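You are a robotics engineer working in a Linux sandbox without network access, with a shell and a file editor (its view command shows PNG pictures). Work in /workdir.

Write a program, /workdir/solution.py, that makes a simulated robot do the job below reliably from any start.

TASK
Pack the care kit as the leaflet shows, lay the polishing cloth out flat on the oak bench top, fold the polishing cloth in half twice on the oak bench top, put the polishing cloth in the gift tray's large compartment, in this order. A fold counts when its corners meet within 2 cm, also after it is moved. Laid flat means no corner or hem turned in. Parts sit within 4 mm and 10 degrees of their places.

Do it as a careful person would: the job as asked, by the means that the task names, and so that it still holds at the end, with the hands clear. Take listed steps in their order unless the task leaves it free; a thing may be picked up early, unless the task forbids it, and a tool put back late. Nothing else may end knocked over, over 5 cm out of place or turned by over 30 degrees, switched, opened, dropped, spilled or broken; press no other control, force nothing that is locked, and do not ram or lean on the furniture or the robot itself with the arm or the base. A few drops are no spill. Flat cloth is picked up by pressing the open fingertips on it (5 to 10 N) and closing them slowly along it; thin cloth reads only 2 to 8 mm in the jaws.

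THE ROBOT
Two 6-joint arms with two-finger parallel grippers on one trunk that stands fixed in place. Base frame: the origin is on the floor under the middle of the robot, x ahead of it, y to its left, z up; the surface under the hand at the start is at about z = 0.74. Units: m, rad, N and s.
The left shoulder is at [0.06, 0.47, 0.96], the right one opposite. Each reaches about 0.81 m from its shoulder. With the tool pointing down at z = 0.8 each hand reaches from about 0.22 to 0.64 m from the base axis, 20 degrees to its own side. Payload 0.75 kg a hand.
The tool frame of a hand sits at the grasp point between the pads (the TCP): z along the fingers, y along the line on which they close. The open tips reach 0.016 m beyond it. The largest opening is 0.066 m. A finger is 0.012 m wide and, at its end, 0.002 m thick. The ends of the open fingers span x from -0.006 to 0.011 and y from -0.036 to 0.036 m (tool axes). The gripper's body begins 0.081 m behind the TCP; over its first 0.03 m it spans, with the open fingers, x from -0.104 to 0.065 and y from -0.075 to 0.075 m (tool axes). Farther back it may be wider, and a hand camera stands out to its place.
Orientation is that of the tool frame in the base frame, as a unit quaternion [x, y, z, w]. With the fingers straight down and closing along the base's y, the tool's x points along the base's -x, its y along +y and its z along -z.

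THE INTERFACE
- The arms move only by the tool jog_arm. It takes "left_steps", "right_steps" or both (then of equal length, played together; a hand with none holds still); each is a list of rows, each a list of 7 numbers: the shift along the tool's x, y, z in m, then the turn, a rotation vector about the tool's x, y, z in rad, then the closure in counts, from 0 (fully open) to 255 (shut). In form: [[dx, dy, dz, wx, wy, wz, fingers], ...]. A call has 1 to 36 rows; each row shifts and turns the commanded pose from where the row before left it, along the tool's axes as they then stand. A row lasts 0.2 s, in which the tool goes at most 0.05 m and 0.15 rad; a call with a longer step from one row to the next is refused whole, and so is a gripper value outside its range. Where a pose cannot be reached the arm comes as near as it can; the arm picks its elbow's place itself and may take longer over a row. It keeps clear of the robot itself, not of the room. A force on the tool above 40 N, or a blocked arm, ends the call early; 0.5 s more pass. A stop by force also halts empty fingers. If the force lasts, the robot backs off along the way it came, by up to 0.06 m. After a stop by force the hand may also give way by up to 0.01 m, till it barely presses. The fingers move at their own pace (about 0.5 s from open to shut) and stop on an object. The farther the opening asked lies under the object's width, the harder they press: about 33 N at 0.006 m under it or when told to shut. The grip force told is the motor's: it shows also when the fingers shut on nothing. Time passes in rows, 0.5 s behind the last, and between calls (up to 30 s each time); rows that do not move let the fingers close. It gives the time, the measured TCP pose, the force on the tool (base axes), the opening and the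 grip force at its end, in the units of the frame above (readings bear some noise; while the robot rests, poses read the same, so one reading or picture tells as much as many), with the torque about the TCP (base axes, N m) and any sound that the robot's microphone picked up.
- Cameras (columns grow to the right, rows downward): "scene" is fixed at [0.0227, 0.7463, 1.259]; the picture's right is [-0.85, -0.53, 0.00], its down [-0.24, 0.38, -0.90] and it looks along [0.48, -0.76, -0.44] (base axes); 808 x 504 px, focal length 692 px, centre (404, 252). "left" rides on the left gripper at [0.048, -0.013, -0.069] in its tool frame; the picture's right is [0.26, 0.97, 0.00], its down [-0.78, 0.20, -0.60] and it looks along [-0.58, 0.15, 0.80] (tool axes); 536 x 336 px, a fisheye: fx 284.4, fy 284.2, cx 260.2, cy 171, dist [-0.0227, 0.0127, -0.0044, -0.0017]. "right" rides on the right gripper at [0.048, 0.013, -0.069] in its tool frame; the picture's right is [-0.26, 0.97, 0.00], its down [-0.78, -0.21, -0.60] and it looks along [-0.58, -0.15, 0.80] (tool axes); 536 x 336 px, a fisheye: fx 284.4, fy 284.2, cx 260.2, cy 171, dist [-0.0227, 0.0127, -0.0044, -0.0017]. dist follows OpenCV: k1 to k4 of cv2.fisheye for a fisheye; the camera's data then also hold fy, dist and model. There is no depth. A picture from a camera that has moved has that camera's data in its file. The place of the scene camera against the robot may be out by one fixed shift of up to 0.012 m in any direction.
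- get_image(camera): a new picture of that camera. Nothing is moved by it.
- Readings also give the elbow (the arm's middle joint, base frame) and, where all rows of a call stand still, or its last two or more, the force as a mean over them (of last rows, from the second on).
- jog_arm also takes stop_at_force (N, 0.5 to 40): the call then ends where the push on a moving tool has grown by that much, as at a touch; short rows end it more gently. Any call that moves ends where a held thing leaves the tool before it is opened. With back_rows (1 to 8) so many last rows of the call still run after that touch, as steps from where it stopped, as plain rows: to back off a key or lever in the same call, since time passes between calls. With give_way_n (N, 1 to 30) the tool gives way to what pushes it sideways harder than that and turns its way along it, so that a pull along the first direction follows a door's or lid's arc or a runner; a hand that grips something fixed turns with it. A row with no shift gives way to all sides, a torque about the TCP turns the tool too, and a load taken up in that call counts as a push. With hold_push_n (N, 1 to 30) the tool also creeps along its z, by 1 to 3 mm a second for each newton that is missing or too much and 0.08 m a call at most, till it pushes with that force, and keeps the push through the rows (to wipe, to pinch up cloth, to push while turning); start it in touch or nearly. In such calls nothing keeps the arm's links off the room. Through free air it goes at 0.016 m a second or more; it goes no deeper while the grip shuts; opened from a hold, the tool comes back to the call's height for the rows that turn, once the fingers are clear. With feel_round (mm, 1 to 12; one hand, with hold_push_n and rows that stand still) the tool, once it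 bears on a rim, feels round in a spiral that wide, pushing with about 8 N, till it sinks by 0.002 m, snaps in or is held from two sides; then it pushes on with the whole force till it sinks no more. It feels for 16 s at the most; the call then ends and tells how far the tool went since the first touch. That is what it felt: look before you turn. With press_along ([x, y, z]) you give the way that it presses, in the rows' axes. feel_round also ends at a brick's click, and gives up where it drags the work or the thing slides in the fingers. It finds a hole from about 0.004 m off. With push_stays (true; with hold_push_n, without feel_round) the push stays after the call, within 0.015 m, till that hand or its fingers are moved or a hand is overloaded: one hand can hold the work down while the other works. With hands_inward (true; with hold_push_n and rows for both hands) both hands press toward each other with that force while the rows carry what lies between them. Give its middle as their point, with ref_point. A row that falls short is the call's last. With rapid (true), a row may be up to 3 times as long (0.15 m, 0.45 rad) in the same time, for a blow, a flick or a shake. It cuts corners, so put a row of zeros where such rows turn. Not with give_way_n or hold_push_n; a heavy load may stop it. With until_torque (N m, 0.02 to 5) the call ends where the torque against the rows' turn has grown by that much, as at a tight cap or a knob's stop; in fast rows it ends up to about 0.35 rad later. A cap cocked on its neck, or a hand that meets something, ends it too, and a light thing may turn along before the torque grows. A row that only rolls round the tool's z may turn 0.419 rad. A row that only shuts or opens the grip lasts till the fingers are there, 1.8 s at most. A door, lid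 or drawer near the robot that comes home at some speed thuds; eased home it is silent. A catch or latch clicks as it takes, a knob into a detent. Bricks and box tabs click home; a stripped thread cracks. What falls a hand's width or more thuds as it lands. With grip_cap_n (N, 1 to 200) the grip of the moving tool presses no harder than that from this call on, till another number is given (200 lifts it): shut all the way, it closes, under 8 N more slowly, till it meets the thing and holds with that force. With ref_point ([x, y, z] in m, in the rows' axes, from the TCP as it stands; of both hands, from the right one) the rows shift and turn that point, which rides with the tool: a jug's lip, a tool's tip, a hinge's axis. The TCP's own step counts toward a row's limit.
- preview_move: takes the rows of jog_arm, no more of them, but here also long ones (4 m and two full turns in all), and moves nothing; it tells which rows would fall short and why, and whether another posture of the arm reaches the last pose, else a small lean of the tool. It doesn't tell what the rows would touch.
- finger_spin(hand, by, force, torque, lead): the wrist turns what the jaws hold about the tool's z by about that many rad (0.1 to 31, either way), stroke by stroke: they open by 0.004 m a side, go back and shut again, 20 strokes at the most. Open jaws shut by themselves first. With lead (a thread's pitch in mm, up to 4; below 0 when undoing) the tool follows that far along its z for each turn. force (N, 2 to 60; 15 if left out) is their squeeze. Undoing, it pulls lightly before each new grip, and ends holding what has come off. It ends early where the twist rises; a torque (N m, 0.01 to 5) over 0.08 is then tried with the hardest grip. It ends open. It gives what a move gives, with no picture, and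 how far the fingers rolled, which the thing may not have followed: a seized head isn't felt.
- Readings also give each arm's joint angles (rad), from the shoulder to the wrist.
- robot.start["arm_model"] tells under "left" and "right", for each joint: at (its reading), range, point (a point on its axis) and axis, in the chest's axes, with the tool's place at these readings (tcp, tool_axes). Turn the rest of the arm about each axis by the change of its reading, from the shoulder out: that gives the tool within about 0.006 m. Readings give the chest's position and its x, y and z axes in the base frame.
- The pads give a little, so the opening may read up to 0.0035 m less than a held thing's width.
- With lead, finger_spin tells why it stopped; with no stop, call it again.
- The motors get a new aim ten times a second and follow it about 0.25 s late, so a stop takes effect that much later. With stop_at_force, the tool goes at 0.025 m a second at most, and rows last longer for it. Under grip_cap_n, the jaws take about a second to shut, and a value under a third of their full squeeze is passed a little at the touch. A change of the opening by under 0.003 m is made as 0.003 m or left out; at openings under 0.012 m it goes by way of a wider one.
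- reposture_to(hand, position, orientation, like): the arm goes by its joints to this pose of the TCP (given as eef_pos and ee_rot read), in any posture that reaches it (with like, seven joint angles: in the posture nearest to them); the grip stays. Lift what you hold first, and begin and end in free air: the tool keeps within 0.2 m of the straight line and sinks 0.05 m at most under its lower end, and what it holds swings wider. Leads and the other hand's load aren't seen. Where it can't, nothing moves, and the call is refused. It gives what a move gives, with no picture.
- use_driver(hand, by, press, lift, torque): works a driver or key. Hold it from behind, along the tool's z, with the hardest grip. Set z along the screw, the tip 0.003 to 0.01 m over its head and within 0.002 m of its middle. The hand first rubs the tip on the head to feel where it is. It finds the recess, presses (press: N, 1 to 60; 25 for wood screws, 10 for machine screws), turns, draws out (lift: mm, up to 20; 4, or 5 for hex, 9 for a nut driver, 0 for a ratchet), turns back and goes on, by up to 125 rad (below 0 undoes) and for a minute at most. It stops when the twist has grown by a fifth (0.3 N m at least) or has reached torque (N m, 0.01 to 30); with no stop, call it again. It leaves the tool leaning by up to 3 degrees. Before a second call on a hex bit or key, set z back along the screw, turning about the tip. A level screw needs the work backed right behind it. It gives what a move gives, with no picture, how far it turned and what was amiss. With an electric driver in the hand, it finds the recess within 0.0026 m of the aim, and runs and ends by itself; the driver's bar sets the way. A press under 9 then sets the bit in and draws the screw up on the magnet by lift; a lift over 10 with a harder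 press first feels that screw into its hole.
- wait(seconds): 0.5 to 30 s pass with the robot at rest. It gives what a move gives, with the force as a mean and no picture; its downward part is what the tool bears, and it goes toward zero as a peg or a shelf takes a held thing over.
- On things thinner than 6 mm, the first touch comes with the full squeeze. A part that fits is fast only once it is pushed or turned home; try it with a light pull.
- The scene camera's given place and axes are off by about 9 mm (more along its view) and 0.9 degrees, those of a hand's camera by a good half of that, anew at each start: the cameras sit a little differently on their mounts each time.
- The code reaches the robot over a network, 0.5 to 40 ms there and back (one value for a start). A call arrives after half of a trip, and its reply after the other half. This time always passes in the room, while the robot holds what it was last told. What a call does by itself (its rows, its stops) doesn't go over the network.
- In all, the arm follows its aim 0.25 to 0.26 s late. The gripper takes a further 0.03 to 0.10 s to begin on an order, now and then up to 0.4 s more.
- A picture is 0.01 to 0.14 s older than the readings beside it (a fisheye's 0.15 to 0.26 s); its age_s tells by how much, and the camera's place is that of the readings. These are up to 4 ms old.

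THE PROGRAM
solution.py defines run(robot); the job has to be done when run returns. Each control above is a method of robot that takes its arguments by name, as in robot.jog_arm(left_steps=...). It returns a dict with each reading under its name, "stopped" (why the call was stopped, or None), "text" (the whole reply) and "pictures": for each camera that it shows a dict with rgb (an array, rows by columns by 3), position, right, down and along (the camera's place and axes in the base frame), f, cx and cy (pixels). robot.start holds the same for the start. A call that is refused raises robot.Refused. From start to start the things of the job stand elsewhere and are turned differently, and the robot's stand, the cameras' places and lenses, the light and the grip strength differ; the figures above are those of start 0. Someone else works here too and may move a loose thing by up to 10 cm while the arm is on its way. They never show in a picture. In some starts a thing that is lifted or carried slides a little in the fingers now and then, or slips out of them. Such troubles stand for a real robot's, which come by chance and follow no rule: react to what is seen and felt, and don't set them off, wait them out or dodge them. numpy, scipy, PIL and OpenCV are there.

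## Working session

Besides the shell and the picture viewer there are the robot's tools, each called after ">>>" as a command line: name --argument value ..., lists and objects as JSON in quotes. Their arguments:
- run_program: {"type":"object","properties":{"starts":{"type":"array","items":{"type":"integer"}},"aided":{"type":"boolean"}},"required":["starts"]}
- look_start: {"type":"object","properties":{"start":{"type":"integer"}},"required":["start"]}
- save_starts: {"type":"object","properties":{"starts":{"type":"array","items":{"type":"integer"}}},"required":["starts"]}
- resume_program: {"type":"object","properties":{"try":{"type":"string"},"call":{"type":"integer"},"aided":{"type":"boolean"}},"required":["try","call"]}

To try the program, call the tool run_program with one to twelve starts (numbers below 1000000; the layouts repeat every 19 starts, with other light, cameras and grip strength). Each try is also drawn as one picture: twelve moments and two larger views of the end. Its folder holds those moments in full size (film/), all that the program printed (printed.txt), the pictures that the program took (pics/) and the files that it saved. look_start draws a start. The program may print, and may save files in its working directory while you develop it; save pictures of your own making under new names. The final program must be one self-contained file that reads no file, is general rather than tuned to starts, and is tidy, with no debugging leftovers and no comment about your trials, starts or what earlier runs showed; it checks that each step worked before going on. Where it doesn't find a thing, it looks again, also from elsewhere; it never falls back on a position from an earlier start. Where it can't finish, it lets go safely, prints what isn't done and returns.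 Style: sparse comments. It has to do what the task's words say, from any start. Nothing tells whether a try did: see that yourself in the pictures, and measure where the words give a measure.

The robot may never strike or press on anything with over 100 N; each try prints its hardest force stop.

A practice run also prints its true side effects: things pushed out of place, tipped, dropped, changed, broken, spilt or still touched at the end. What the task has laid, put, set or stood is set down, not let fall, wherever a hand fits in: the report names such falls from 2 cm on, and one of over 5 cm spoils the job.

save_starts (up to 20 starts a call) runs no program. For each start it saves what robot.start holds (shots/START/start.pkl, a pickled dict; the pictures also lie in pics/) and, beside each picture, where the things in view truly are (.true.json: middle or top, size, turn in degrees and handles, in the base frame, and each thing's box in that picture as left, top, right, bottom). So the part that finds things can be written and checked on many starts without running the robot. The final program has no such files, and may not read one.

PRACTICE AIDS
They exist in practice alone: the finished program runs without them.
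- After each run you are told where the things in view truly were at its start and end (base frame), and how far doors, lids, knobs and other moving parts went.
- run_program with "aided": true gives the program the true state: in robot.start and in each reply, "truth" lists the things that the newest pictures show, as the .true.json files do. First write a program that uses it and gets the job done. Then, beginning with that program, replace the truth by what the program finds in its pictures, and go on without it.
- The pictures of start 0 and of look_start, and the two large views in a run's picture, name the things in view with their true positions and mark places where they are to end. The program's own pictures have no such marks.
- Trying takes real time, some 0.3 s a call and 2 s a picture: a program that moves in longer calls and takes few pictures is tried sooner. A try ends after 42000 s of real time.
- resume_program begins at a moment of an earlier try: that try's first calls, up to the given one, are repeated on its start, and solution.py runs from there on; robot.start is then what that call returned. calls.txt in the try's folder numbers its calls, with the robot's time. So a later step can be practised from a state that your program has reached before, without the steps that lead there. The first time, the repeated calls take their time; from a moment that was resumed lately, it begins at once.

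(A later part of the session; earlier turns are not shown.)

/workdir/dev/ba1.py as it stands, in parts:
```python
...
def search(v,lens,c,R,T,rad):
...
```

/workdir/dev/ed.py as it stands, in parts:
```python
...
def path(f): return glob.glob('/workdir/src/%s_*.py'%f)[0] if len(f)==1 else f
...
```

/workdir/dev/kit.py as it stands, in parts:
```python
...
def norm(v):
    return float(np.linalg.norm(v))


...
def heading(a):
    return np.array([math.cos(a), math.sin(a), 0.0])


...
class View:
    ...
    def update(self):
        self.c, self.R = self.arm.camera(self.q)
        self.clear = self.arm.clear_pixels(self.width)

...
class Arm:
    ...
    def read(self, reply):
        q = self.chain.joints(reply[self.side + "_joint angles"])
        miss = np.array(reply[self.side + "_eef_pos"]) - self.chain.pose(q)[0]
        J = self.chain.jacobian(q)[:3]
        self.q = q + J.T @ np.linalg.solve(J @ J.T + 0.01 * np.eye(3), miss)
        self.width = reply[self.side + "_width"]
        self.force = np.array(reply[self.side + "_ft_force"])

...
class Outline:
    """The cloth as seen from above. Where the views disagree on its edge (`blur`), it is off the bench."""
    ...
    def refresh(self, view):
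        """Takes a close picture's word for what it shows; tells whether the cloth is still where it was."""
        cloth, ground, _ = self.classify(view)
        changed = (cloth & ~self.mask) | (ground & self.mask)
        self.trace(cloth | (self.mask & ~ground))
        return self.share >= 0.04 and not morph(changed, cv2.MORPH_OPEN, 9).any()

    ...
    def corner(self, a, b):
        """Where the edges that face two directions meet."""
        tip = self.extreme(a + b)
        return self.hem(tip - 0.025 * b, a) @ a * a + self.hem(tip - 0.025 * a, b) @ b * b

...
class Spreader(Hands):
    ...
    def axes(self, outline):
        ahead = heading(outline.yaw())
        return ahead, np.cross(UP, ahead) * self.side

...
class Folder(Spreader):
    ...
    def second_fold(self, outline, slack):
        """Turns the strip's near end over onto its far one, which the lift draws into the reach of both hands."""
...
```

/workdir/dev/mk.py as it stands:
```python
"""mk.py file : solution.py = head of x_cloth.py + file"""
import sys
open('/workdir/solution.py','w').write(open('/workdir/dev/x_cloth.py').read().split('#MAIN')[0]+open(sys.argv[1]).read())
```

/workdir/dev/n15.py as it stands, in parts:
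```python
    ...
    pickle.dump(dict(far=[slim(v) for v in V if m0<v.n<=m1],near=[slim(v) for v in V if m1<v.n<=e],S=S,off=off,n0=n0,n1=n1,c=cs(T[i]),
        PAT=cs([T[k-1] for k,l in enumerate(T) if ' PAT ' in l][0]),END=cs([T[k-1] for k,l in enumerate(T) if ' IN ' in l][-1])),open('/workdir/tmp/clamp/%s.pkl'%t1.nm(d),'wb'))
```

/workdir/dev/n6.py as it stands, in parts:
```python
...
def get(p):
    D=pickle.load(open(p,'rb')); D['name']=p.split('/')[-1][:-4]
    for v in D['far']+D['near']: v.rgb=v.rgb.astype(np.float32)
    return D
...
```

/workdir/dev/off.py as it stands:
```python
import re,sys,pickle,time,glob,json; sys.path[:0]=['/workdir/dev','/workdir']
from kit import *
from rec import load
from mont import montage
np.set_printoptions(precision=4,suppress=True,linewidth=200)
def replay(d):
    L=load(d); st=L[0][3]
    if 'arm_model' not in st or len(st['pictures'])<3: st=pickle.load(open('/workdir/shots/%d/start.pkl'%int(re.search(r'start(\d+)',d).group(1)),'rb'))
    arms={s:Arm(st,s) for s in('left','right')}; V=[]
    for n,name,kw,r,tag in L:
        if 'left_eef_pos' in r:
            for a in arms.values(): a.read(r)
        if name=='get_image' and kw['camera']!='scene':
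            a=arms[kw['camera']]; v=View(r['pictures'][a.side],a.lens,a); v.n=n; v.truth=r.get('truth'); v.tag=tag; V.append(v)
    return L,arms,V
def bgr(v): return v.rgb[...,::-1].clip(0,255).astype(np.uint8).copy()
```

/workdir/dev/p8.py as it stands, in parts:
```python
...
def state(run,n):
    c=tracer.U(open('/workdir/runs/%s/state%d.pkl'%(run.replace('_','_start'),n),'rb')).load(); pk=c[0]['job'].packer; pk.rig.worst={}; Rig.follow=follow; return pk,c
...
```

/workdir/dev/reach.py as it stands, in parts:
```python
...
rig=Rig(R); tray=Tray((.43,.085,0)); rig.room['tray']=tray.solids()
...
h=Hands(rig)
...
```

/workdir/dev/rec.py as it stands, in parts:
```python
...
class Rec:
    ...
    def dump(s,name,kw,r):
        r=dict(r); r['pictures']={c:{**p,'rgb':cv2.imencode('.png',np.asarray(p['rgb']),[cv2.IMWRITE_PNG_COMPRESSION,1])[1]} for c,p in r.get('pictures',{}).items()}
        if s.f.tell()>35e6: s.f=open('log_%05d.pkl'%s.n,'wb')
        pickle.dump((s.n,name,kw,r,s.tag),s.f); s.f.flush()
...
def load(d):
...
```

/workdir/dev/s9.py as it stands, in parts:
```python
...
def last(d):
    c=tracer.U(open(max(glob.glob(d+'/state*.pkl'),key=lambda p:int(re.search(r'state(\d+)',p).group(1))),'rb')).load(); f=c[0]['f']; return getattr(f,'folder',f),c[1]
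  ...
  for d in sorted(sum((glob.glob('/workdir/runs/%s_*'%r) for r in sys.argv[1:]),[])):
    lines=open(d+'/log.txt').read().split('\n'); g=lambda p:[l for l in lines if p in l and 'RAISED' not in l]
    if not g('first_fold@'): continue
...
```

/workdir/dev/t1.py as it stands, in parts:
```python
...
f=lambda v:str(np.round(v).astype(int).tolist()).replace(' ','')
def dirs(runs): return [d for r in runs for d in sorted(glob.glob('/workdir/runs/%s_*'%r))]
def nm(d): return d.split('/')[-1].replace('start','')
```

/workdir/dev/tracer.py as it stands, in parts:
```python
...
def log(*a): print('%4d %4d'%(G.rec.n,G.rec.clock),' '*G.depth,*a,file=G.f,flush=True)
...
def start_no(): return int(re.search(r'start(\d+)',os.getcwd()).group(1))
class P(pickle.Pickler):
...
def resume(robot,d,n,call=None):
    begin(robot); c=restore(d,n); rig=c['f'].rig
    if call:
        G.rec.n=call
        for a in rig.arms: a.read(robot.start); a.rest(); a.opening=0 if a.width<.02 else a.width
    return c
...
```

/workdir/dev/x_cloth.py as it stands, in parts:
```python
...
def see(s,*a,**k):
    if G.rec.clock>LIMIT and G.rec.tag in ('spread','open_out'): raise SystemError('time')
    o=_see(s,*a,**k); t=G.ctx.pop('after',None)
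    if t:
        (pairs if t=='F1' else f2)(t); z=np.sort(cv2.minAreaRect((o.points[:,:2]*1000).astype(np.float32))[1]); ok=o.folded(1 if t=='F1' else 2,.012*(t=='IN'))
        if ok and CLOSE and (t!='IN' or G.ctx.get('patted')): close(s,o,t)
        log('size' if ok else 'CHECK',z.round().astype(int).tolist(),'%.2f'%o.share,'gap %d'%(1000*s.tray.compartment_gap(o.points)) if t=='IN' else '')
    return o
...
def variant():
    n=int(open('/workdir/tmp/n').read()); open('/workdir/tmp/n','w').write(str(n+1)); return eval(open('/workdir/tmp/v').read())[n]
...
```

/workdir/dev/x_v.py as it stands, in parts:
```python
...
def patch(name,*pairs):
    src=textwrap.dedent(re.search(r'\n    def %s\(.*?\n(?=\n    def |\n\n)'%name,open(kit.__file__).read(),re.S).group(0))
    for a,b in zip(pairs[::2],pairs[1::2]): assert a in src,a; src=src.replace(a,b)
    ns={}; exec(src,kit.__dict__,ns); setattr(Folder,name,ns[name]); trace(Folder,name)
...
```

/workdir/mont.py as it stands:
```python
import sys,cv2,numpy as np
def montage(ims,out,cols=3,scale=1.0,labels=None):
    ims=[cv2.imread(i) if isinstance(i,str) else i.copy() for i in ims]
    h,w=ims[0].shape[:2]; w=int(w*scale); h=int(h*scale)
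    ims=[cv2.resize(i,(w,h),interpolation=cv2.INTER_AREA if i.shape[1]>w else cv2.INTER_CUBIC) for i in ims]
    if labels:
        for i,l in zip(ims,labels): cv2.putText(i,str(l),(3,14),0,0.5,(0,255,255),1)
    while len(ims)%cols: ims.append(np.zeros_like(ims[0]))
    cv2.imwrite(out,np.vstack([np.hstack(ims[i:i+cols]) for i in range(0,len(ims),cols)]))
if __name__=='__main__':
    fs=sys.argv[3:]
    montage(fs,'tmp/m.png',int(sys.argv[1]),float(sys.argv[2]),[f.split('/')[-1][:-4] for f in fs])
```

View /workdir/tmp/m.png

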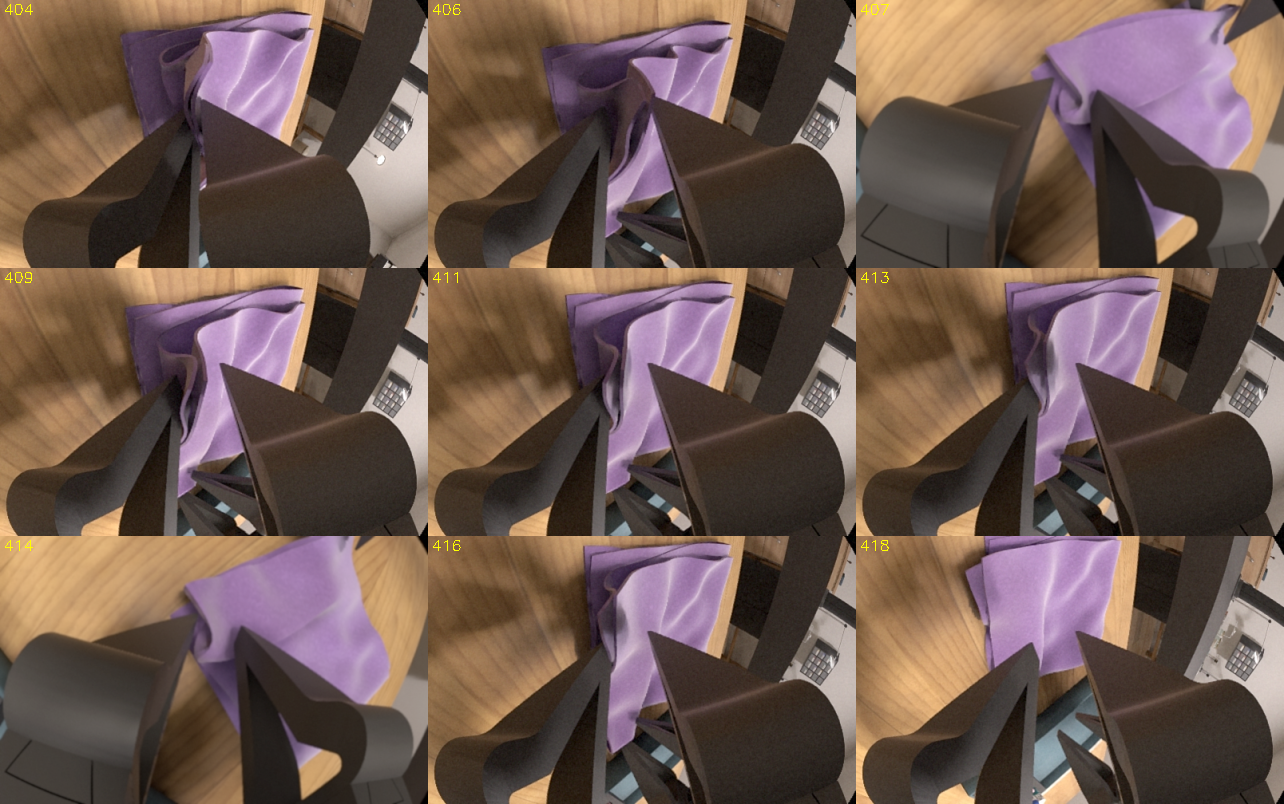

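```bash
cd /workdir/dev; cat > n17.py <<'EOF'
"""hinge position after F2"""
from n6 import *
import t1,os
from s9 import last,corners
I=lambda v:str(np.round(v).astype(int).tolist()).replace(' ','')
rows=[]
for d in t1.dirs(sys.argv[1:]):
    p='/workdir/tmp/clamp/%s.pkl'%t1.nm(d)
    if not os.path.exists(p): continue
    D=pickle.load(open(p,'rb'))
    if 'hinge' not in D:
        T=open(d+'/log.txt').read().split('\n'); f,off=last(d); L,arms,V=replay(d)
        for x in f.rig.arms: arms[x.side].errors=x.errors
        l=[T[k-1] for k,l in enumerate(T) if ' F2 ' in l][0]; m0,m1=int(re.search(r'@(\d+)',l).group(1)),int(l.split()[0]); W=[v for v in V if m0<v.n<=m1]
        for v in W: v.update()
        o=Outline(W); a=heading(o.yaw()); out=-np.cross(UP,a); D['hinge']=[o.hem(o.centre+s*out,t*a)*1000 for s in (.05,-.05) for t in (-1,1)]; pickle.dump(D,open(p,'wb'))
    S=[s for s in D['S'] if s['n']>D['n1'] and s['name']=='jog_arm']; h=D['hinge']; P=D['PAT']; e=D['END']
    T=lambda s,k='right':((s['tips'][k]-[0,0,.74])*1000-P[0])[[0,2]]
    rows.append((round(h[1][0]-h[0][0]),round(P[0][0]-h[0][0]),round(h[3][0]-h[2][0]),t1.nm(d),'c0',P[0][0],*[I(T(s)) for s in S[:4]],'L',I(T(S[0],'left')),I(T(S[3],'left')),'| PAT',(P[1]-P[0])[0],(P[2]-P[0])[0],'END',-(e[1]-e[0])[1],-(e[2]-e[0])[1]))
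print('len out, bottom len, len in | tips rel c0: top, 1.0, .35, release | c1,c2 overshoot')
for r in sorted(rows,key=lambda r:r[-2]): print(*r)
EOF
python3 n17.py 172 >/dev/null & python3 n17.py 174 > /dev/null; wait; python3 n17.py 172 174
```

```text
len out, bottom len, len in | tips rel c0: top, 1.0, .35, release | c1,c2 overshoot
137 123 137 172_209 c0 415 [-104,176] [-68,101] [-23,51] [-12,17] L [-103,182] [4,21] | PAT -5 2 END -3 -5
137 132 137 174_143 c0 423 [-115,175] [-77,100] [-33,51] [-20,17] L [-116,180] [-1,21] | PAT -2 2 END -3 -6
135 127 137 172_200 c0 419 [-113,175] [-69,101] [-31,50] [-14,17] L [-111,179] [3,22] | PAT 2 4 END -2 -2
136 128 136 172_210 c0 415 [-111,176] [-75,101] [-30,51] [-16,16] L [-111,180] [1,20] | PAT 1 7 END -2 -1
135 126 136 174_1004 c0 420 [-113,175] [-68,99] [-25,50] [-13,15] L [-110,182] [6,20] | PAT -4 1 END -2 -3
135 120 129 174_145 c0 421 [-113,177] [-69,100] [-24,50] [-9,17] L [-114,175] [6,20] | PAT 6 8 END -2 2
135 127 137 174_146 c0 424 [-118,173] [-71,100] [-29,49] [-16,15] L [-117,177] [4,21] | PAT 2 5 END -2 -3
135 119 135 174_147 c0 402 [-116,177] [-69,102] [-29,50] [-13,16] L [-113,175] [9,21] | PAT 6 9 END -2 -2
135 128 135 172_204 c0 392 [-105,177] [-70,100] [-27,51] [-14,17] L [-104,182] [0,22] | PAT -6 -3 END -1 -2
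139 131 137 172_215 c0 407 [-120,176] [-73,100] [-29,52] [-18,16] L [-117,180] [-9,21] | PAT 3 4 END -1 2
136 122 136 174_149 c0 424 [-116,176] [-71,100] [-26,50] [-13,16] L [-115,180] [2,21] | PAT 1 7 END -1 -2
137 132 138 172_201 c0 421 [-118,176] [-73,100] [-31,50] [-17,16] L [-118,179] [2,23] | PAT -9 1 END 0 -6
136 127 135 174_148 c0 420 [-112,176] [-70,101] [-27,51] [-16,16] L [-111,179] [3,21] | PAT -3 2 END 0 -2
135 130 137 174_1010 c0 416 [-114,176] [-77,101] [-32,49] [-18,17] L [-111,179] [-4,20] | PAT -2 0 END 1 -2
137 119 138 172_202 c0 415 [-103,174] [-59,100] [-19,49] [-7,16] L [-102,180] [11,18] | PAT 3 6 END 2 -4
139 123 129 172_203 c0 425 [-118,176] [-68,101] [-29,52] [-17,16] L [-118,178] [2,21] | PAT 5 12 END 2 13
135 117 129 172_207 c0 419 [-106,176] [-68,100] [-23,51] [-9,16] L [-106,179] [9,20] | PAT 6 14 END 6 6
134 129 135 172_206 c0 423 [-116,176] [-70,100] [-28,50] [-16,16] L [-116,181] [5,19] | PAT 0 1 END 7 5
131 117 129 174_150 c0 415 [-103,174] [-65,99] [-22,49] [-9,15] L [-102,179] [17,19] | PAT 0 2 END 7 2
137 126 133 172_208 c0 427 [-118,177] [-75,101] [-28,50] [-18,18] L [-119,181] [-6,20] | PAT 5 10 END 8 11
133 113 129 172_205 c0 413 [-106,174] [-58,101] [-17,51] [-6,17] L [-106,178] [14,21] | PAT 10 17 END 10 9
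137 134 131 174_142 c0 425 [-125,176] [-85,100] [-41,50] [-28,17] L [-124,181] [-20,21] | PAT 4 1 END 14 -2
137 120 129 174_144 c0 416 [-114,175] [-73,100] [-32,49] [-19,16] L [-111,179] [2,20] | PAT 9 8 END 17 3
146 116 128 174_151 c0 426 [-118,176] [-73,103] [-27,53] [-14,16] L [-120,179] [2,22] | PAT 19 30 END 19 32
```

```bash
cd /workdir/dev; python3 - <<'EOF'
from off import *
ims=[];lab=[]
for k in ('174_151','174_144','172_205','174_143','174_148','172_201'):
    D=pickle.load(open('/workdir/tmp/clamp/%s.pkl'%k,'rb')); N=D['near']
    ims.append([(255*(v.rgb[:230,130:480,::-1].astype(np.float32).clip(0,255)/255)**.75).astype(np.uint8) for v in (N[-3],N[-2],N[-1])]); lab.append([k]*3)
montage([r[i] for i in range(3) for r in ims],'/workdir/tmp/m.png',6,.72,[r[i] for i in range(3) for r in lab])
EOF
```

```text
(no output)
```

View /workdir/tmp/m.png

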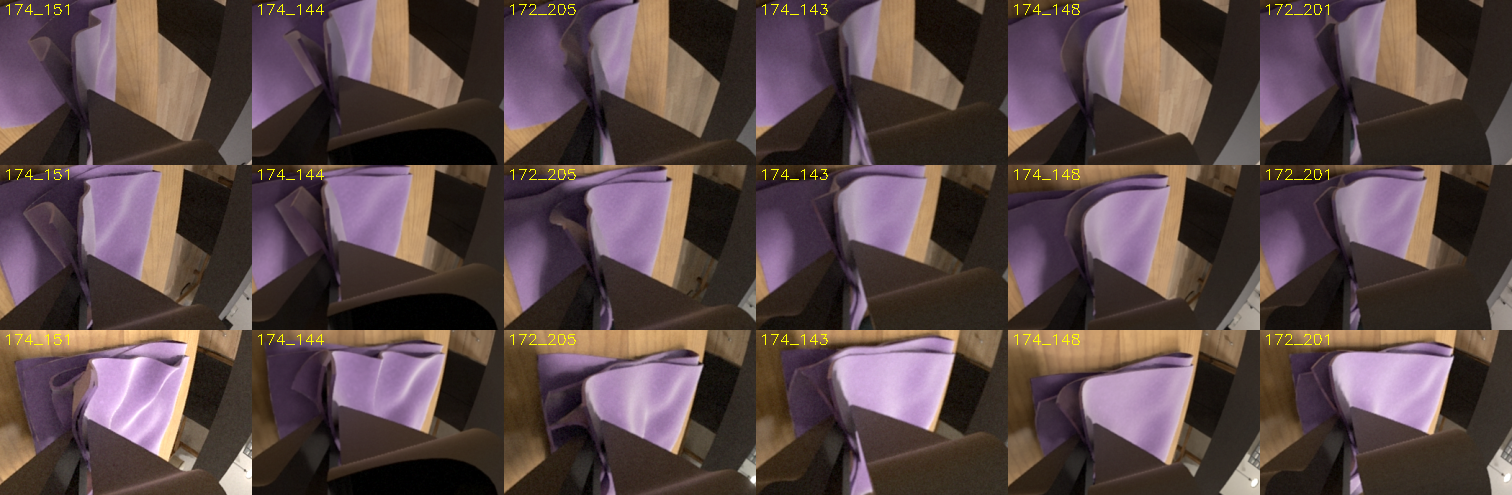

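```bash
cd /workdir/dev; { sed -n 1,5p x_v.py; cat <<'EOF'
class Replay:
    """serves recorded replies up to the resumed call, then the robot"""
    def __init__(s,robot,L): s.r,s.L,s.start,s.Refused=robot,L,robot.start,robot.Refused
    def __getattr__(s,name):
        def call(**kw):
            if s.L: x=s.L.pop(0); assert x[1]==name,(x[0],x[1],name); return x[3]
            return getattr(s.r,name)(**kw)
        return call
@guarded
def run(robot):
    V=variant(); d='%s_start%d'%(V[0],start_no()); T=open('/workdir/runs/%s/log.txt'%d).read().split('\n')
    N=[int(l.split()[0]) for l in T if 'take_end@' in l][0]
    n=max(k for k in (int(re.search(r'state(\d+)',p).group(1)) for p in glob.glob('/workdir/runs/%s/state*.pkl'%d)) if k<N)
    cache='/workdir/tmp/rep_%s.pkl'%d
    if not os.path.exists(cache):
        from rec import load
        pickle.dump([x for x in load('/workdir/runs/'+d) if n<x[0]<=N],open(cache,'wb'))
    f=resume(Replay(robot,pickle.load(open(cache,'rb'))),d,n)['f']; f=getattr(f,'folder',f); G.ctx['f']=f
    for st in V[1:]: exec(st,globals(),locals())
    f.second_fold(f.see(.25),0.01); G.ctx['after']='F2'; o=f.see(.25); a,out=f.axes(o)
    log('LEN',*[mm((o.hem(o.centre+s*out,a)-o.hem(o.centre+s*out,-a))@a) for s in (.05,-.05)]); f.pat(o)
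EOF
} > x_sw.py; python3 mk.py x_sw.py
cat > ../tmp/v <<'EOF'
[('174',),
('174',"patch('second_fold','0.015 * math.sin(turn)','0.027 * math.sin(turn)')"),
('174',"patch('second_fold','((1.5, 1.0),','((1.75, 1.35, 1.0),')"),
('174',"patch('second_fold','((1.5, 1.0),','((1.75, 1.35, 1.0),','0.015 * math.sin(turn)','0.027 * math.sin(turn)')"),
]
EOF
echo 0 > ../tmp/n
```

```text
(no output)
```

>>> resume_program --try "174_start151" --call 393 --aided true

```text
start 151: the program ran to its end; ended at 760 s after 24 calls; force stops 0; side effects: care basket was pushed out of place; picture: runs/177_start151/film.png
truly, at the start (base frame, m): silver dip jar middle [0.404, 0.25, 0.772], turned -83.0 degrees; gem wash bottle middle [0.462, 0.25, 0.786], turned 39.0 degrees; rouge stick middle [0.344, 0.35, 0.75], turned -1.0 degrees; polish stick middle [0.411, 0.314, 0.772], turned 106.0 degrees; buffing block middle [0.3, 0.213, 0.764], turned 91.0 degrees; polishing cloth middle [0.632, -0.434, 0.759], its own corners [[0.709, -0.332, 0.781], [0.531, -0.367, 0.745], [0.547, -0.526, 0.745], [0.723, -0.481, 0.747]], 41% lying open; oak bench top top [0.645, 0.085, 0.74], turned -90.0 degrees; gift tray's large compartment top [0.396, 0.085, 0.745], turned -90.0 degrees; gift tray middle [0.43, 0.085, 0.753], turned -90.0 degrees; care goods board middle [0.44, 0.265, 0.744], turned -90.0 degrees; small basket middle [0.628, -0.433, 0.77], turned -85.0 degrees
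truly, at the end (base frame, m): silver dip jar middle [0.518, 0.128, 0.769], turned -117.0 degrees; gem wash bottle middle [0.519, 0.08, 0.783], turned -25.0 degrees; rouge stick middle [0.518, 0.176, 0.777], turned 138.0 degrees; polish stick middle [0.519, -0.004, 0.777], turned 132.0 degrees; buffing block middle [0.52, 0.035, 0.768], turned 89.0 degrees; polishing cloth middle [0.388, -0.154, 0.746], its own corners [[0.426, -0.235, 0.741], [0.445, -0.229, 0.748], [0.459, -0.224, 0.741], [0.425, -0.231, 0.744]], 27% lying open; oak bench top top [0.645, 0.085, 0.74], turned -90.0 degrees; gift tray's large compartment top [0.395, 0.085, 0.745], turned -90.0 degrees; gift tray middle [0.43, 0.085, 0.753], turned -90.0 degrees; care goods board middle [0.44, 0.265, 0.744], turned -90.0 degrees; small basket middle [0.718, -0.481, 0.77], turned -91.0 degrees
```

>>> resume_program --try "174_start151" --call 393 --aided true

```text
start 151: the program ran to its end; ended at 759 s after 24 calls; force stops 0; side effects: care basket was pushed out of place; picture: runs/178_start151/film.png
truly, at the start (base frame, m): silver dip jar middle [0.404, 0.25, 0.772], turned -83.0 degrees; gem wash bottle middle [0.462, 0.25, 0.786], turned 39.0 degrees; rouge stick middle [0.344, 0.35, 0.75], turned -1.0 degrees; polish stick middle [0.411, 0.314, 0.772], turned 106.0 degrees; buffing block middle [0.3, 0.213, 0.764], turned 91.0 degrees; polishing cloth middle [0.632, -0.434, 0.759], its own corners [[0.709, -0.332, 0.781], [0.531, -0.367, 0.745], [0.547, -0.526, 0.745], [0.723, -0.481, 0.747]], 41% lying open; oak bench top top [0.645, 0.085, 0.74], turned -90.0 degrees; gift tray's large compartment top [0.396, 0.085, 0.745], turned -90.0 degrees;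 gift tray middle [0.43, 0.085, 0.753], turned -90.0 degrees; care goods board middle [0.44, 0.265, 0.744], turned -90.0 degrees; small basket middle [0.628, -0.433, 0.77], turned -85.0 degrees
truly, at the end (base frame, m): silver dip jar middle [0.518, 0.128, 0.769], turned -117.0 degrees; gem wash bottle middle [0.519, 0.08, 0.783], turned -25.0 degrees; rouge stick middle [0.518, 0.176, 0.777], turned 138.0 degrees; polish stick middle [0.519, -0.004, 0.777], turned 132.0 degrees; buffing block middle [0.52, 0.035, 0.768], turned 89.0 degrees; polishing cloth middle [0.386, -0.152, 0.746], its own corners [[0.424, -0.235, 0.741], [0.44, -0.229, 0.748], [0.453, -0.225, 0.741], [0.423, -0.23, 0.743]], 28% lying open; oak bench top top [0.645, 0.085, 0.74], turned -90.0 degrees; gift tray's large compartment top [0.395, 0.085, 0.745], turned -90.0 degrees; gift tray middle [0.43, 0.085, 0.753], turned -90.0 degrees; care goods board middle [0.44, 0.265, 0.744], turned -90.0 degrees; small basket middle [0.718, -0.481, 0.77], turned -91.0 degrees
```

>>> resume_program --try "174_start151" --call 393 --aided true

```text
start 151: the program ran to its end; ended at 760 s after 24 calls; force stops 0; side effects: care basket was pushed out of place; picture: runs/179_start151/film.png
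truly, at the start (base frame, m): silver dip jar middle [0.404, 0.25, 0.772], turned -83.0 degrees; gem wash bottle middle [0.462, 0.25, 0.786], turned 39.0 degrees; rouge stick middle [0.344, 0.35, 0.75], turned -1.0 degrees; polish stick middle [0.411, 0.314, 0.772], turned 106.0 degrees; buffing block middle [0.3, 0.213, 0.764], turned 91.0 degrees; polishing cloth middle [0.632, -0.434, 0.759], its own corners [[0.709, -0.332, 0.781], [0.531, -0.367, 0.745], [0.547, -0.526, 0.745], [0.723, -0.481, 0.747]], 41% lying open; oak bench top top [0.645, 0.085, 0.74], turned -90.0 degrees; gift tray's large compartment top [0.396, 0.085, 0.745], turned -90.0 degrees; gift tray middle [0.43, 0.085, 0.753], turned -90.0 degrees; care goods board middle [0.44, 0.265, 0.744], turned -90.0 degrees; small basket middle [0.628, -0.433, 0.77], turned -85.0 degrees
truly, at the end (base frame, m): silver dip jar middle [0.518, 0.128, 0.769], turned -117.0 degrees; gem wash bottle middle [0.519, 0.08, 0.783], turned -25.0 degrees; rouge stick middle [0.518, 0.176, 0.777], turned 138.0 degrees; polish stick middle [0.519, -0.004, 0.777], turned 132.0 degrees; buffing block middle [0.52, 0.035, 0.768], turned 89.0 degrees; polishing cloth middle [0.384, -0.151, 0.746], its own corners [[0.417, -0.234, 0.741], [0.434, -0.23, 0.747], [0.451, -0.226, 0.742], [0.416, -0.229, 0.744]], 28% lying open; oak bench top top [0.645, 0.085, 0.74], turned -90.0 degrees; gift tray's large compartment top [0.395, 0.085, 0.745], turned -90.0 degrees; gift tray middle [0.43, 0.085, 0.753], turned -90.0 degrees; care goods board middle [0.44, 0.265, 0.744], turned -90.0 degrees; small basket middle [0.718, -0.481, 0.77], turned -91.0 degrees
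```

>>> resume_program --try "174_start151" --call 393 --aided true

```text
start 151: the program ran to its end; ended at 759 s after 24 calls; force stops 0; side effects: care basket was pushed out of place; picture: runs/180_start151/film.png
truly, at the start (base frame, m): silver dip jar middle [0.404, 0.25, 0.772], turned -83.0 degrees; gem wash bottle middle [0.462, 0.25, 0.786], turned 39.0 degrees; rouge stick middle [0.344, 0.35, 0.75], turned -1.0 degrees; polish stick middle [0.411, 0.314, 0.772], turned 106.0 degrees; buffing block middle [0.3, 0.213, 0.764], turned 91.0 degrees; polishing cloth middle [0.632, -0.434, 0.759], its own corners [[0.709, -0.332, 0.781], [0.531, -0.367, 0.745], [0.547, -0.526, 0.745], [0.723, -0.481, 0.747]], 41% lying open; oak bench top top [0.645, 0.085, 0.74], turned -90.0 degrees; gift tray's large compartment top [0.396, 0.085, 0.745], turned -90.0 degrees; gift tray middle [0.43, 0.085, 0.753], turned -90.0 degrees; care goods board middle [0.44, 0.265, 0.744], turned -90.0 degrees; small basket middle [0.628, -0.433, 0.77], turned -85.0 degrees
truly, at the end (base frame, m): silver dip jar middle [0.518, 0.128, 0.769], turned -117.0 degrees; gem wash bottle middle [0.519, 0.08, 0.783], turned -25.0 degrees; rouge stick middle [0.518, 0.176, 0.777], turned 138.0 degrees; polish stick middle [0.519, -0.004, 0.777], turned 132.0 degrees; buffing block middle [0.52, 0.035, 0.768], turned 89.0 degrees; polishing cloth middle [0.389, -0.153, 0.746], its own corners [[0.424, -0.235, 0.741], [0.44, -0.232, 0.748], [0.454, -0.227, 0.741], [0.423, -0.231, 0.743]], 27% lying open; oak bench top top [0.645, 0.085, 0.74], turned -90.0 degrees; gift tray's large compartment top [0.395, 0.085, 0.745], turned -90.0 degrees; gift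 tray middle [0.43, 0.085, 0.753], turned -90.0 degrees; care goods board middle [0.44, 0.265, 0.744], turned -90.0 degrees; small basket middle [0.718, -0.481, 0.77], turned -91.0 degrees
```

```bash
cd /workdir/dev; cat > sw.sh <<'EOF'
for r in "$@"; do for d in /workdir/runs/${r}_*; do echo $(basename $d) $(grep -h "LEN\|EXC\| PAT " $d/log.txt | cut -c11-200); done; done
EOF
sh sw.sh 177 178 179 180
```

```text
177_start151 LEN 153 130 PAT [[33, 11, 0], [-1, 4, 3], [19, 6, 7]] 35 35
178_start151 LEN 148 133 PAT [[29, 10, 0], [-1, 5, 2], [16, 6, 7]] 31 31
179_start151 LEN 151 128 PAT [[34, 8, 1], [-1, 5, 3], [17, 4, 6]] 35 35
180_start151 LEN 151 126 PAT [[30, 8, 0], [-1, 4, 2], [16, 3, 7]] 31 31
```

```bash
cd /workdir/dev; cat >> x_sw.py <<'EOF'
def steps(f):
    mv=f.rig.move
    def move(paths,*a,**k):
        if len(paths)<2: return mv(paths,*a,**k)
        for i in range(len(paths[f.main])):
            mv({x:p[i:i+1] for x,p in paths.items()},*a,**k); t=G.rec.tag; G.rec.tag='step'; pic('right','left','scene'); G.rec.tag=t
    f.rig.move=move; import tracer; tracer.save=lambda:0
EOF
python3 mk.py x_sw.py
cat > ../tmp/v <<'EOF'
[('174',"steps(f)"),]
EOF
echo 0 > ../tmp/n; cat > st.py <<'EOF'
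from off import *
d=glob.glob('/workdir/runs/%s_*'%sys.argv[1])[0]; L=load(d); ims=[];lab=[]
for cam in sys.argv[3:]:
    P=[(n,r['pictures'][cam]['rgb'][...,::-1]) for n,name,kw,r,t in L if t=='step' and cam in r['pictures']]
    for i in map(int,sys.argv[2].split(',')):
        n,p=P[i]; p=cv2.resize(p[170:290,520:712],(536,336),interpolation=cv2.INTER_CUBIC) if cam=='scene' else p
        ims.append((255*(p/255)**.75).astype(np.uint8)); lab.append('%d'%i)
montage(ims,'/workdir/tmp/m.png',len(sys.argv[2].split(',')),.55,lab)
EOF
```

```text
(no output)
```

>>> resume_program --try "174_start151" --call 393 --aided true

```text
start 151: the program ran to its end; ended at 768 s after 69 calls; force stops 0; side effects: care basket was pushed out of place; picture: runs/181_start151/film.png
truly, at the start (base frame, m): silver dip jar middle [0.404, 0.25, 0.772], turned -83.0 degrees; gem wash bottle middle [0.462, 0.25, 0.786], turned 39.0 degrees; rouge stick middle [0.344, 0.35, 0.75], turned -1.0 degrees; polish stick middle [0.411, 0.314, 0.772], turned 106.0 degrees; buffing block middle [0.3, 0.213, 0.764], turned 91.0 degrees; polishing cloth middle [0.632, -0.434, 0.759], its own corners [[0.709, -0.332, 0.781], [0.531, -0.367, 0.745], [0.547, -0.526, 0.745], [0.723, -0.481, 0.747]], 41% lying open; oak bench top top [0.645, 0.085, 0.74], turned -90.0 degrees; gift tray's large compartment top [0.396, 0.085, 0.745], turned -90.0 degrees; gift tray middle [0.43, 0.085, 0.753], turned -90.0 degrees; care goods board middle [0.44, 0.265, 0.744], turned -90.0 degrees; small basket middle [0.628, -0.433, 0.77], turned -85.0 degrees
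truly, at the end (base frame, m): silver dip jar middle [0.518, 0.128, 0.769], turned -117.0 degrees; gem wash bottle middle [0.519, 0.08, 0.783], turned -25.0 degrees; rouge stick middle [0.518, 0.176, 0.777], turned 138.0 degrees; polish stick middle [0.519, -0.004, 0.777], turned 132.0 degrees; buffing block middle [0.52, 0.035, 0.768], turned 89.0 degrees; polishing cloth middle [0.389, -0.154, 0.746], its own corners [[0.425, -0.237, 0.741], [0.439, -0.225, 0.747], [0.438, -0.226, 0.743], [0.424, -0.232, 0.744]], 25% lying open; oak bench top top [0.645, 0.085, 0.74], turned -90.0 degrees; gift tray's large compartment top [0.395, 0.085, 0.745], turned -90.0 degrees; gift tray middle [0.43, 0.085, 0.753], turned -90.0 degrees; care goods board middle [0.44, 0.265, 0.744], turned -90.0 degrees; small basket middle [0.718, -0.481, 0.77], turned -91.0 degrees
```

```bash
cd /workdir/dev; grep "pic\|PAT\|LEN" ../runs/181_*/log.txt | cut -c1-140; python3 st.py 181 2,3,4,5,7 right left scene
```

```text
 397  721   pic [342, -126, 55] [344, -209, 55] [[586,-241,1],[321,-244,58],[324,-247,67],[585,-241,4]] 0.48
 401  725   pic [322, -116, 125] [321, -203, 121] [[508,-249,1],[302,-238,132],[316,-242,140],[508,-249,4]] 0.39
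 405  728   pic [308, -110, 180] [308, -199, 178] [[432,-235,1],[296,-236,190],[311,-239,193],[431,-233,4]] 0.27
 411  731   pic [313, -92, 123] [304, -180, 119] [[426,-235,1],[294,-217,131],[305,-220,134],[425,-230,5]] 0.28
 415  733   pic [364, -100, 107] [353, -188, 103] [[426,-235,1],[350,-226,117],[360,-228,116],[425,-230,5]] 0.26
 421  735   pic [394, -99, 83] [378, -186, 80] [[426,-235,1],[377,-224,94],[386,-225,92],[425,-230,5]] 0.25
 425  736   pic [415, -104, 56] [396, -190, 52] [[426,-235,1],[399,-228,66],[407,-229,63],[425,-230,5]] 0.24
 430  738   pic [423, -111, 40] [406, -199, 37] [[426,-235,1],[409,-237,51],[419,-237,46],[425,-231,4]] 0.24
 434  739   pic [428, -108, 21] [412, -195, 19] [[424,-237,1],[417,-233,34],[420,-233,35],[423,-233,3]] 0.24
 441  742   pic [445, -99, 20] [420, -204, 25] [[425,-237,1],[429,-214,44],[431,-217,41],[424,-232,4]] 0.24
 446  743   pic [445, -100, 22] [437, -203, 35] [[425,-237,1],[435,-217,38],[438,-220,34],[424,-232,4]] 0.25
 450  745   pic [447, -104, 80] [441, -201, 80] [[425,-237,1],[440,-221,30],[442,-225,20],[424,-232,4]] 0.25
 457  758  LEN 137 126
 462  767  PAT [[13, 11, 2], [-1, 5, 3], [14, 12, 6]] 18 19
```

View /workdir/tmp/m.png

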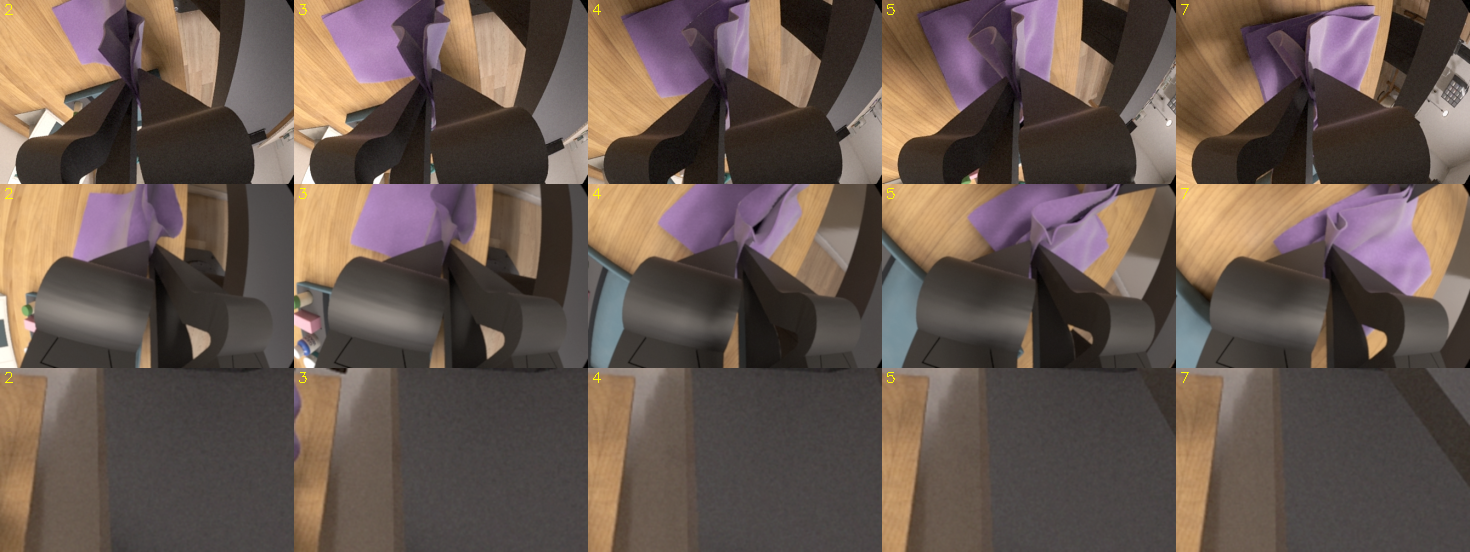

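```bash
cd /workdir/dev; cat > n18.py <<'EOF'
from n6 import *
from s9 import corners
I=lambda v:str(np.round(v).astype(int).tolist()).replace(' ','')
rows=[];ims=[]
for p in sorted(glob.glob('/workdir/tmp/clamp/17*.pkl')):
    D=get(p); S=D['S']; o=Outline(D['far']); a=heading(o.yaw()); out=-np.cross(UP,a); o.refresh(D['near'][0]); k=o.corner(-a,-out); w=(o.corner(-a,out)-k)@out; h=D['hinge']; B=np.column_stack([a,out,UP])
    o.refresh(D['near'][1]); k2=o.corner(-a,out)
    s1=[s for s in S if s['n']<=D['n1']][-1]; s0=[s for s in S if s['n']>D['near'][0].n and s['n']<=D['n0']][2]
    P=D['PAT']; rows.append((round(h[3][0]-h[2][0]),D['name'],'w',round(w*1000),'L',I((s0['tips']['left']-k-.74*UP)@B*1000),I((s1['tips']['left']-k-.74*UP)@B*1000),'k2',I(((k2-k)@B*1000)[:2]),'dist',round(1000*norm(s1['tips']['left']-s1['tips']['right'])),round(1000*norm(S[-3]['tips']['left']-S[-3]['tips']['right'])),'PAT',(P[1]-P[0])[0],(P[2]-P[0])[0]))
    ims.append((rows[-1][:2],(255*(D['near'][-4].rgb[:170,190:430,::-1].clip(0,255)/255)**.75).astype(np.uint8)))
for r in sorted(rows): print(*r)
ims.sort(key=lambda x:x[0]); montage([i for _,i in ims],'/workdir/tmp/m.png',8,.75,['%d %s'%(r[0],r[1][4:]) for r,_ in ims])
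EOF
python3 n18.py
```

```text
128 174_151 w 135 L [17,23,10] [17,31,55] k2 [5,137] dist 92 87 PAT 19 30
129 172_203 w 136 L [15,22,7] [15,29,53] k2 [-2,135] dist 89 88 PAT 5 12
129 172_205 w 142 L [16,19,8] [16,27,53] k2 [3,136] dist 94 91 PAT 10 17
129 172_207 w 145 L [15,18,6] [15,26,55] k2 [-2,141] dist 97 91 PAT 6 14
129 174_144 w 139 L [17,19,5] [17,27,55] k2 [-1,135] dist 91 88 PAT 9 8
129 174_145 w 133 L [16,16,7] [15,24,57] k2 [1,129] dist 91 89 PAT 6 8
129 174_150 w 140 L [17,21,5] [17,30,54] k2 [0,140] dist 96 91 PAT 0 2
131 174_142 w 143 L [17,22,10] [18,29,54] k2 [-5,135] dist 90 88 PAT 4 1
133 172_208 w 147 L [15,19,6] [16,27,55] k2 [-5,139] dist 95 91 PAT 5 10
135 172_204 w 137 L [17,19,9] [16,27,53] k2 [-2,135] dist 91 89 PAT -6 -3
135 172_206 w 140 L [15,23,7] [15,30,53] k2 [-7,142] dist 95 90 PAT 0 1
135 174_147 w 139 L [14,18,7] [13,25,54] k2 [-3,136] dist 93 91 PAT 6 9
135 174_148 w 150 L [16,24,8] [17,34,57] k2 [-5,145] dist 96 91 PAT -3 2
136 172_210 w 140 L [17,24,8] [17,33,56] k2 [1,140] dist 92 90 PAT 1 7
136 174_1004 w 140 L [17,26,10] [16,32,54] k2 [-2,141] dist 91 89 PAT -4 1
136 174_149 w 141 L [16,22,11] [16,32,57] k2 [-2,138] dist 90 89 PAT 1 7
137 172_200 w 146 L [16,31,11] [16,39,55] k2 [-1,146] dist 92 91 PAT 2 4
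137 172_209 w 134 L [17,22,8] [16,30,54] k2 [-4,139] dist 93 88 PAT -5 2
137 172_215 w 150 L [16,23,7] [15,32,55] k2 [-5,147] dist 98 92 PAT 3 4
137 174_1010 w 139 L [15,22,8] [14,30,53] k2 [0,135] dist 89 87 PAT -2 0
137 174_143 w 138 L [17,24,8] [18,32,55] k2 [2,134] dist 88 87 PAT -2 2
137 174_146 w 141 L [16,24,9] [16,31,54] k2 [-5,143] dist 93 91 PAT 2 5
138 172_201 w 138 L [15,23,3] [17,31,54] k2 [1,133] dist 85 84 PAT -9 1
138 172_202 w 139 L [17,26,8] [16,34,55] k2 [-2,140] dist 90 89 PAT 3 6
```

View /workdir/tmp/m.png

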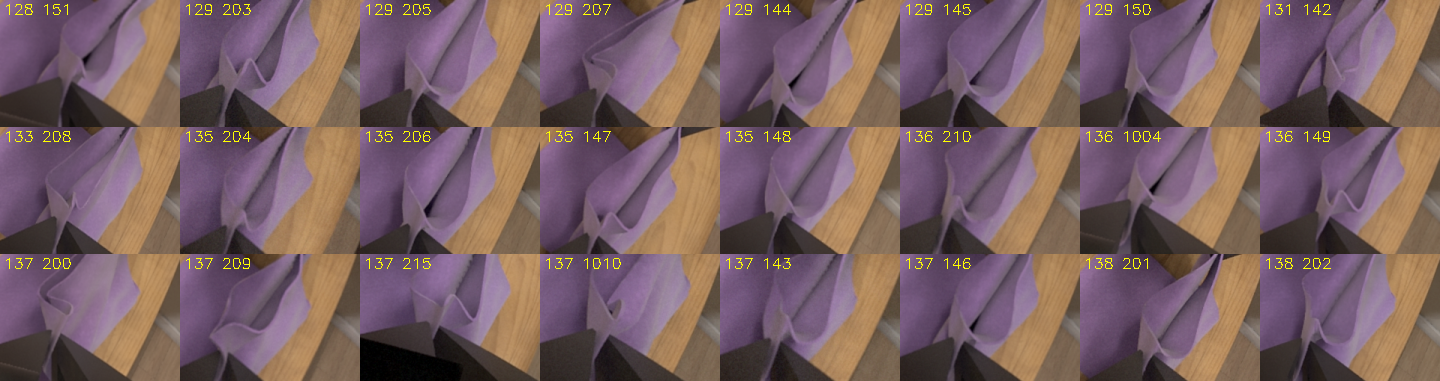

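```bash
cd /workdir/dev; cat >> x_sw.py <<'EOF'
def arc(*P,more=()):
    kit.ARC=np.array(P[::-1])/1000
    patch('second_fold','(radius * math.cos(turn) - 0.143)','np.interp(turn,(0,.2,.35,.65,1,1.5),ARC[:,0])','max(0.017, 0.013 + radius * math.sin(turn))','np.interp(turn,(0,.2,.35,.65,1,1.5),ARC[:,1])',*more)
EOF
python3 mk.py x_sw.py
cat > ../tmp/v <<'EOF'
[('174',"arc((-138,118),(-105,85),(-75,60),(-45,43),(-30,35),(-23,17))"),
('174',"arc((-150,110),(-120,75),(-85,50),(-50,40),(-30,33),(-23,17))"),]
EOF
echo 0 > ../tmp/n
```

```text
(no output)
```

>>> resume_program --try "174_start151" --call 393 --aided true

```text
start 151: the program ran to its end; ended at 759 s after 24 calls; force stops 0; side effects: care basket was pushed out of place; picture: runs/182_start151/film.png
truly, at the start (base frame, m): silver dip jar middle [0.404, 0.25, 0.772], turned -83.0 degrees; gem wash bottle middle [0.462, 0.25, 0.786], turned 39.0 degrees; rouge stick middle [0.344, 0.35, 0.75], turned -1.0 degrees; polish stick middle [0.411, 0.314, 0.772], turned 106.0 degrees; buffing block middle [0.3, 0.213, 0.764], turned 91.0 degrees; polishing cloth middle [0.632, -0.434, 0.759], its own corners [[0.709, -0.332, 0.781], [0.531, -0.367, 0.745], [0.547, -0.526, 0.745], [0.723, -0.481, 0.747]], 41% lying open; oak bench top top [0.645, 0.085, 0.74], turned -90.0 degrees; gift tray's large compartment top [0.396, 0.085, 0.745], turned -90.0 degrees; gift tray middle [0.43, 0.085, 0.753], turned -90.0 degrees; care goods board middle [0.44, 0.265, 0.744], turned -90.0 degrees; small basket middle [0.628, -0.433, 0.77], turned -85.0 degrees
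truly, at the end (base frame, m): silver dip jar middle [0.518, 0.128, 0.769], turned -117.0 degrees; gem wash bottle middle [0.519, 0.08, 0.783], turned -25.0 degrees; rouge stick middle [0.518, 0.176, 0.777], turned 138.0 degrees; polish stick middle [0.519, -0.004, 0.777], turned 132.0 degrees; buffing block middle [0.52, 0.035, 0.768], turned 89.0 degrees; polishing cloth middle [0.384, -0.15, 0.746], its own corners [[0.429, -0.229, 0.741], [0.438, -0.227, 0.746], [0.452, -0.218, 0.741], [0.428, -0.224, 0.743]], 27% lying open; oak bench top top [0.645, 0.085, 0.74], turned -90.0 degrees; gift tray's large compartment top [0.395, 0.085, 0.745], turned -90.0 degrees; gift tray middle [0.43, 0.085, 0.753], turned -90.0 degrees; care goods board middle [0.44, 0.265, 0.744], turned -90.0 degrees; small basket middle [0.718, -0.481, 0.77], turned -91.0 degrees
```

>>> resume_program --try "174_start151" --call 393 --aided true

```text
start 151: the program ran to its end; ended at 759 s after 24 calls; force stops 0; side effects: care basket was pushed out of place; picture: runs/183_start151/film.png
truly, at the start (base frame, m): silver dip jar middle [0.404, 0.25, 0.772], turned -83.0 degrees; gem wash bottle middle [0.462, 0.25, 0.786], turned 39.0 degrees; rouge stick middle [0.344, 0.35, 0.75], turned -1.0 degrees; polish stick middle [0.411, 0.314, 0.772], turned 106.0 degrees; buffing block middle [0.3, 0.213, 0.764], turned 91.0 degrees; polishing cloth middle [0.632, -0.434, 0.759], its own corners [[0.709, -0.332, 0.781], [0.531, -0.367, 0.745], [0.547, -0.526, 0.745], [0.723, -0.481, 0.747]], 41% lying open; oak bench top top [0.645, 0.085, 0.74], turned -90.0 degrees; gift tray's large compartment top [0.396, 0.085, 0.745], turned -90.0 degrees; gift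 tray middle [0.43, 0.085, 0.753], turned -90.0 degrees; care goods board middle [0.44, 0.265, 0.744], turned -90.0 degrees; small basket middle [0.628, -0.433, 0.77], turned -85.0 degrees
truly, at the end (base frame, m): silver dip jar middle [0.518, 0.128, 0.769], turned -117.0 degrees; gem wash bottle middle [0.519, 0.08, 0.783], turned -25.0 degrees; rouge stick middle [0.518, 0.176, 0.777], turned 138.0 degrees; polish stick middle [0.519, -0.004, 0.777], turned 132.0 degrees; buffing block middle [0.52, 0.035, 0.768], turned 89.0 degrees; polishing cloth middle [0.384, -0.153, 0.746], its own corners [[0.434, -0.23, 0.741], [0.437, -0.229, 0.749], [0.455, -0.221, 0.742], [0.432, -0.226, 0.743]], 27% lying open; oak bench top top [0.645, 0.085, 0.74], turned -90.0 degrees; gift tray's large compartment top [0.395, 0.085, 0.745], turned -90.0 degrees; gift tray middle [0.43, 0.085, 0.753], turned -90.0 degrees; care goods board middle [0.44, 0.265, 0.744], turned -90.0 degrees; small basket middle [0.718, -0.481, 0.77], turned -91.0 degrees
```

```bash
cd /workdir/dev; sh sw.sh 182 183; grep -h " release " ../runs/18[23]_*/log.txt | cut -c1-140
```

```text
182_start151 LEN 147 137 PAT [[23, 11, 0], [-1, 5, 2], [9, 2, 5]] 25 25
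183_start151 LEN 146 140 PAT [[21, 9, 1], [-2, 4, 2], [3, 1, 8]] 24 24
 403  732   release [427, -105, 20] [408, -192, 17] [[425,-232,1],[414,-229,32],[418,-226,34],[423,-227,3]] 0.25
 403  733   release [424, -107, 20] [409, -194, 17] [[427,-233,1],[415,-231,32],[418,-227,33],[426,-228,4]] 0.25
```

```bash
cd /workdir/dev; python3 - <<'EOF'
A="arc((-145,113),(-113,80),(-80,55),(-48,42),(-30,34),(-23,17),more=%r)"
old='((0.015, 0.004), (0.032, 0.012), (0.036, 0.06))'
V=[('[arm.aim()]}, 0.05)','[arm.aim()]}, 0.01)'),
   (old,'((0.008, 0.012), (0.02, 0.035), (0.03, 0.07))'),
   ('[arm.aim()]}, 0.05)','[arm.aim()]}, 0.2)',old,'((0.03, 0.008), (0.05, 0.016), (0.054, 0.06))')]
open('../tmp/v','w').write(repr([('174',A%(v,)) for v in V])); open('../tmp/n','w').write('0')
EOF
```

```text
(no output)
```

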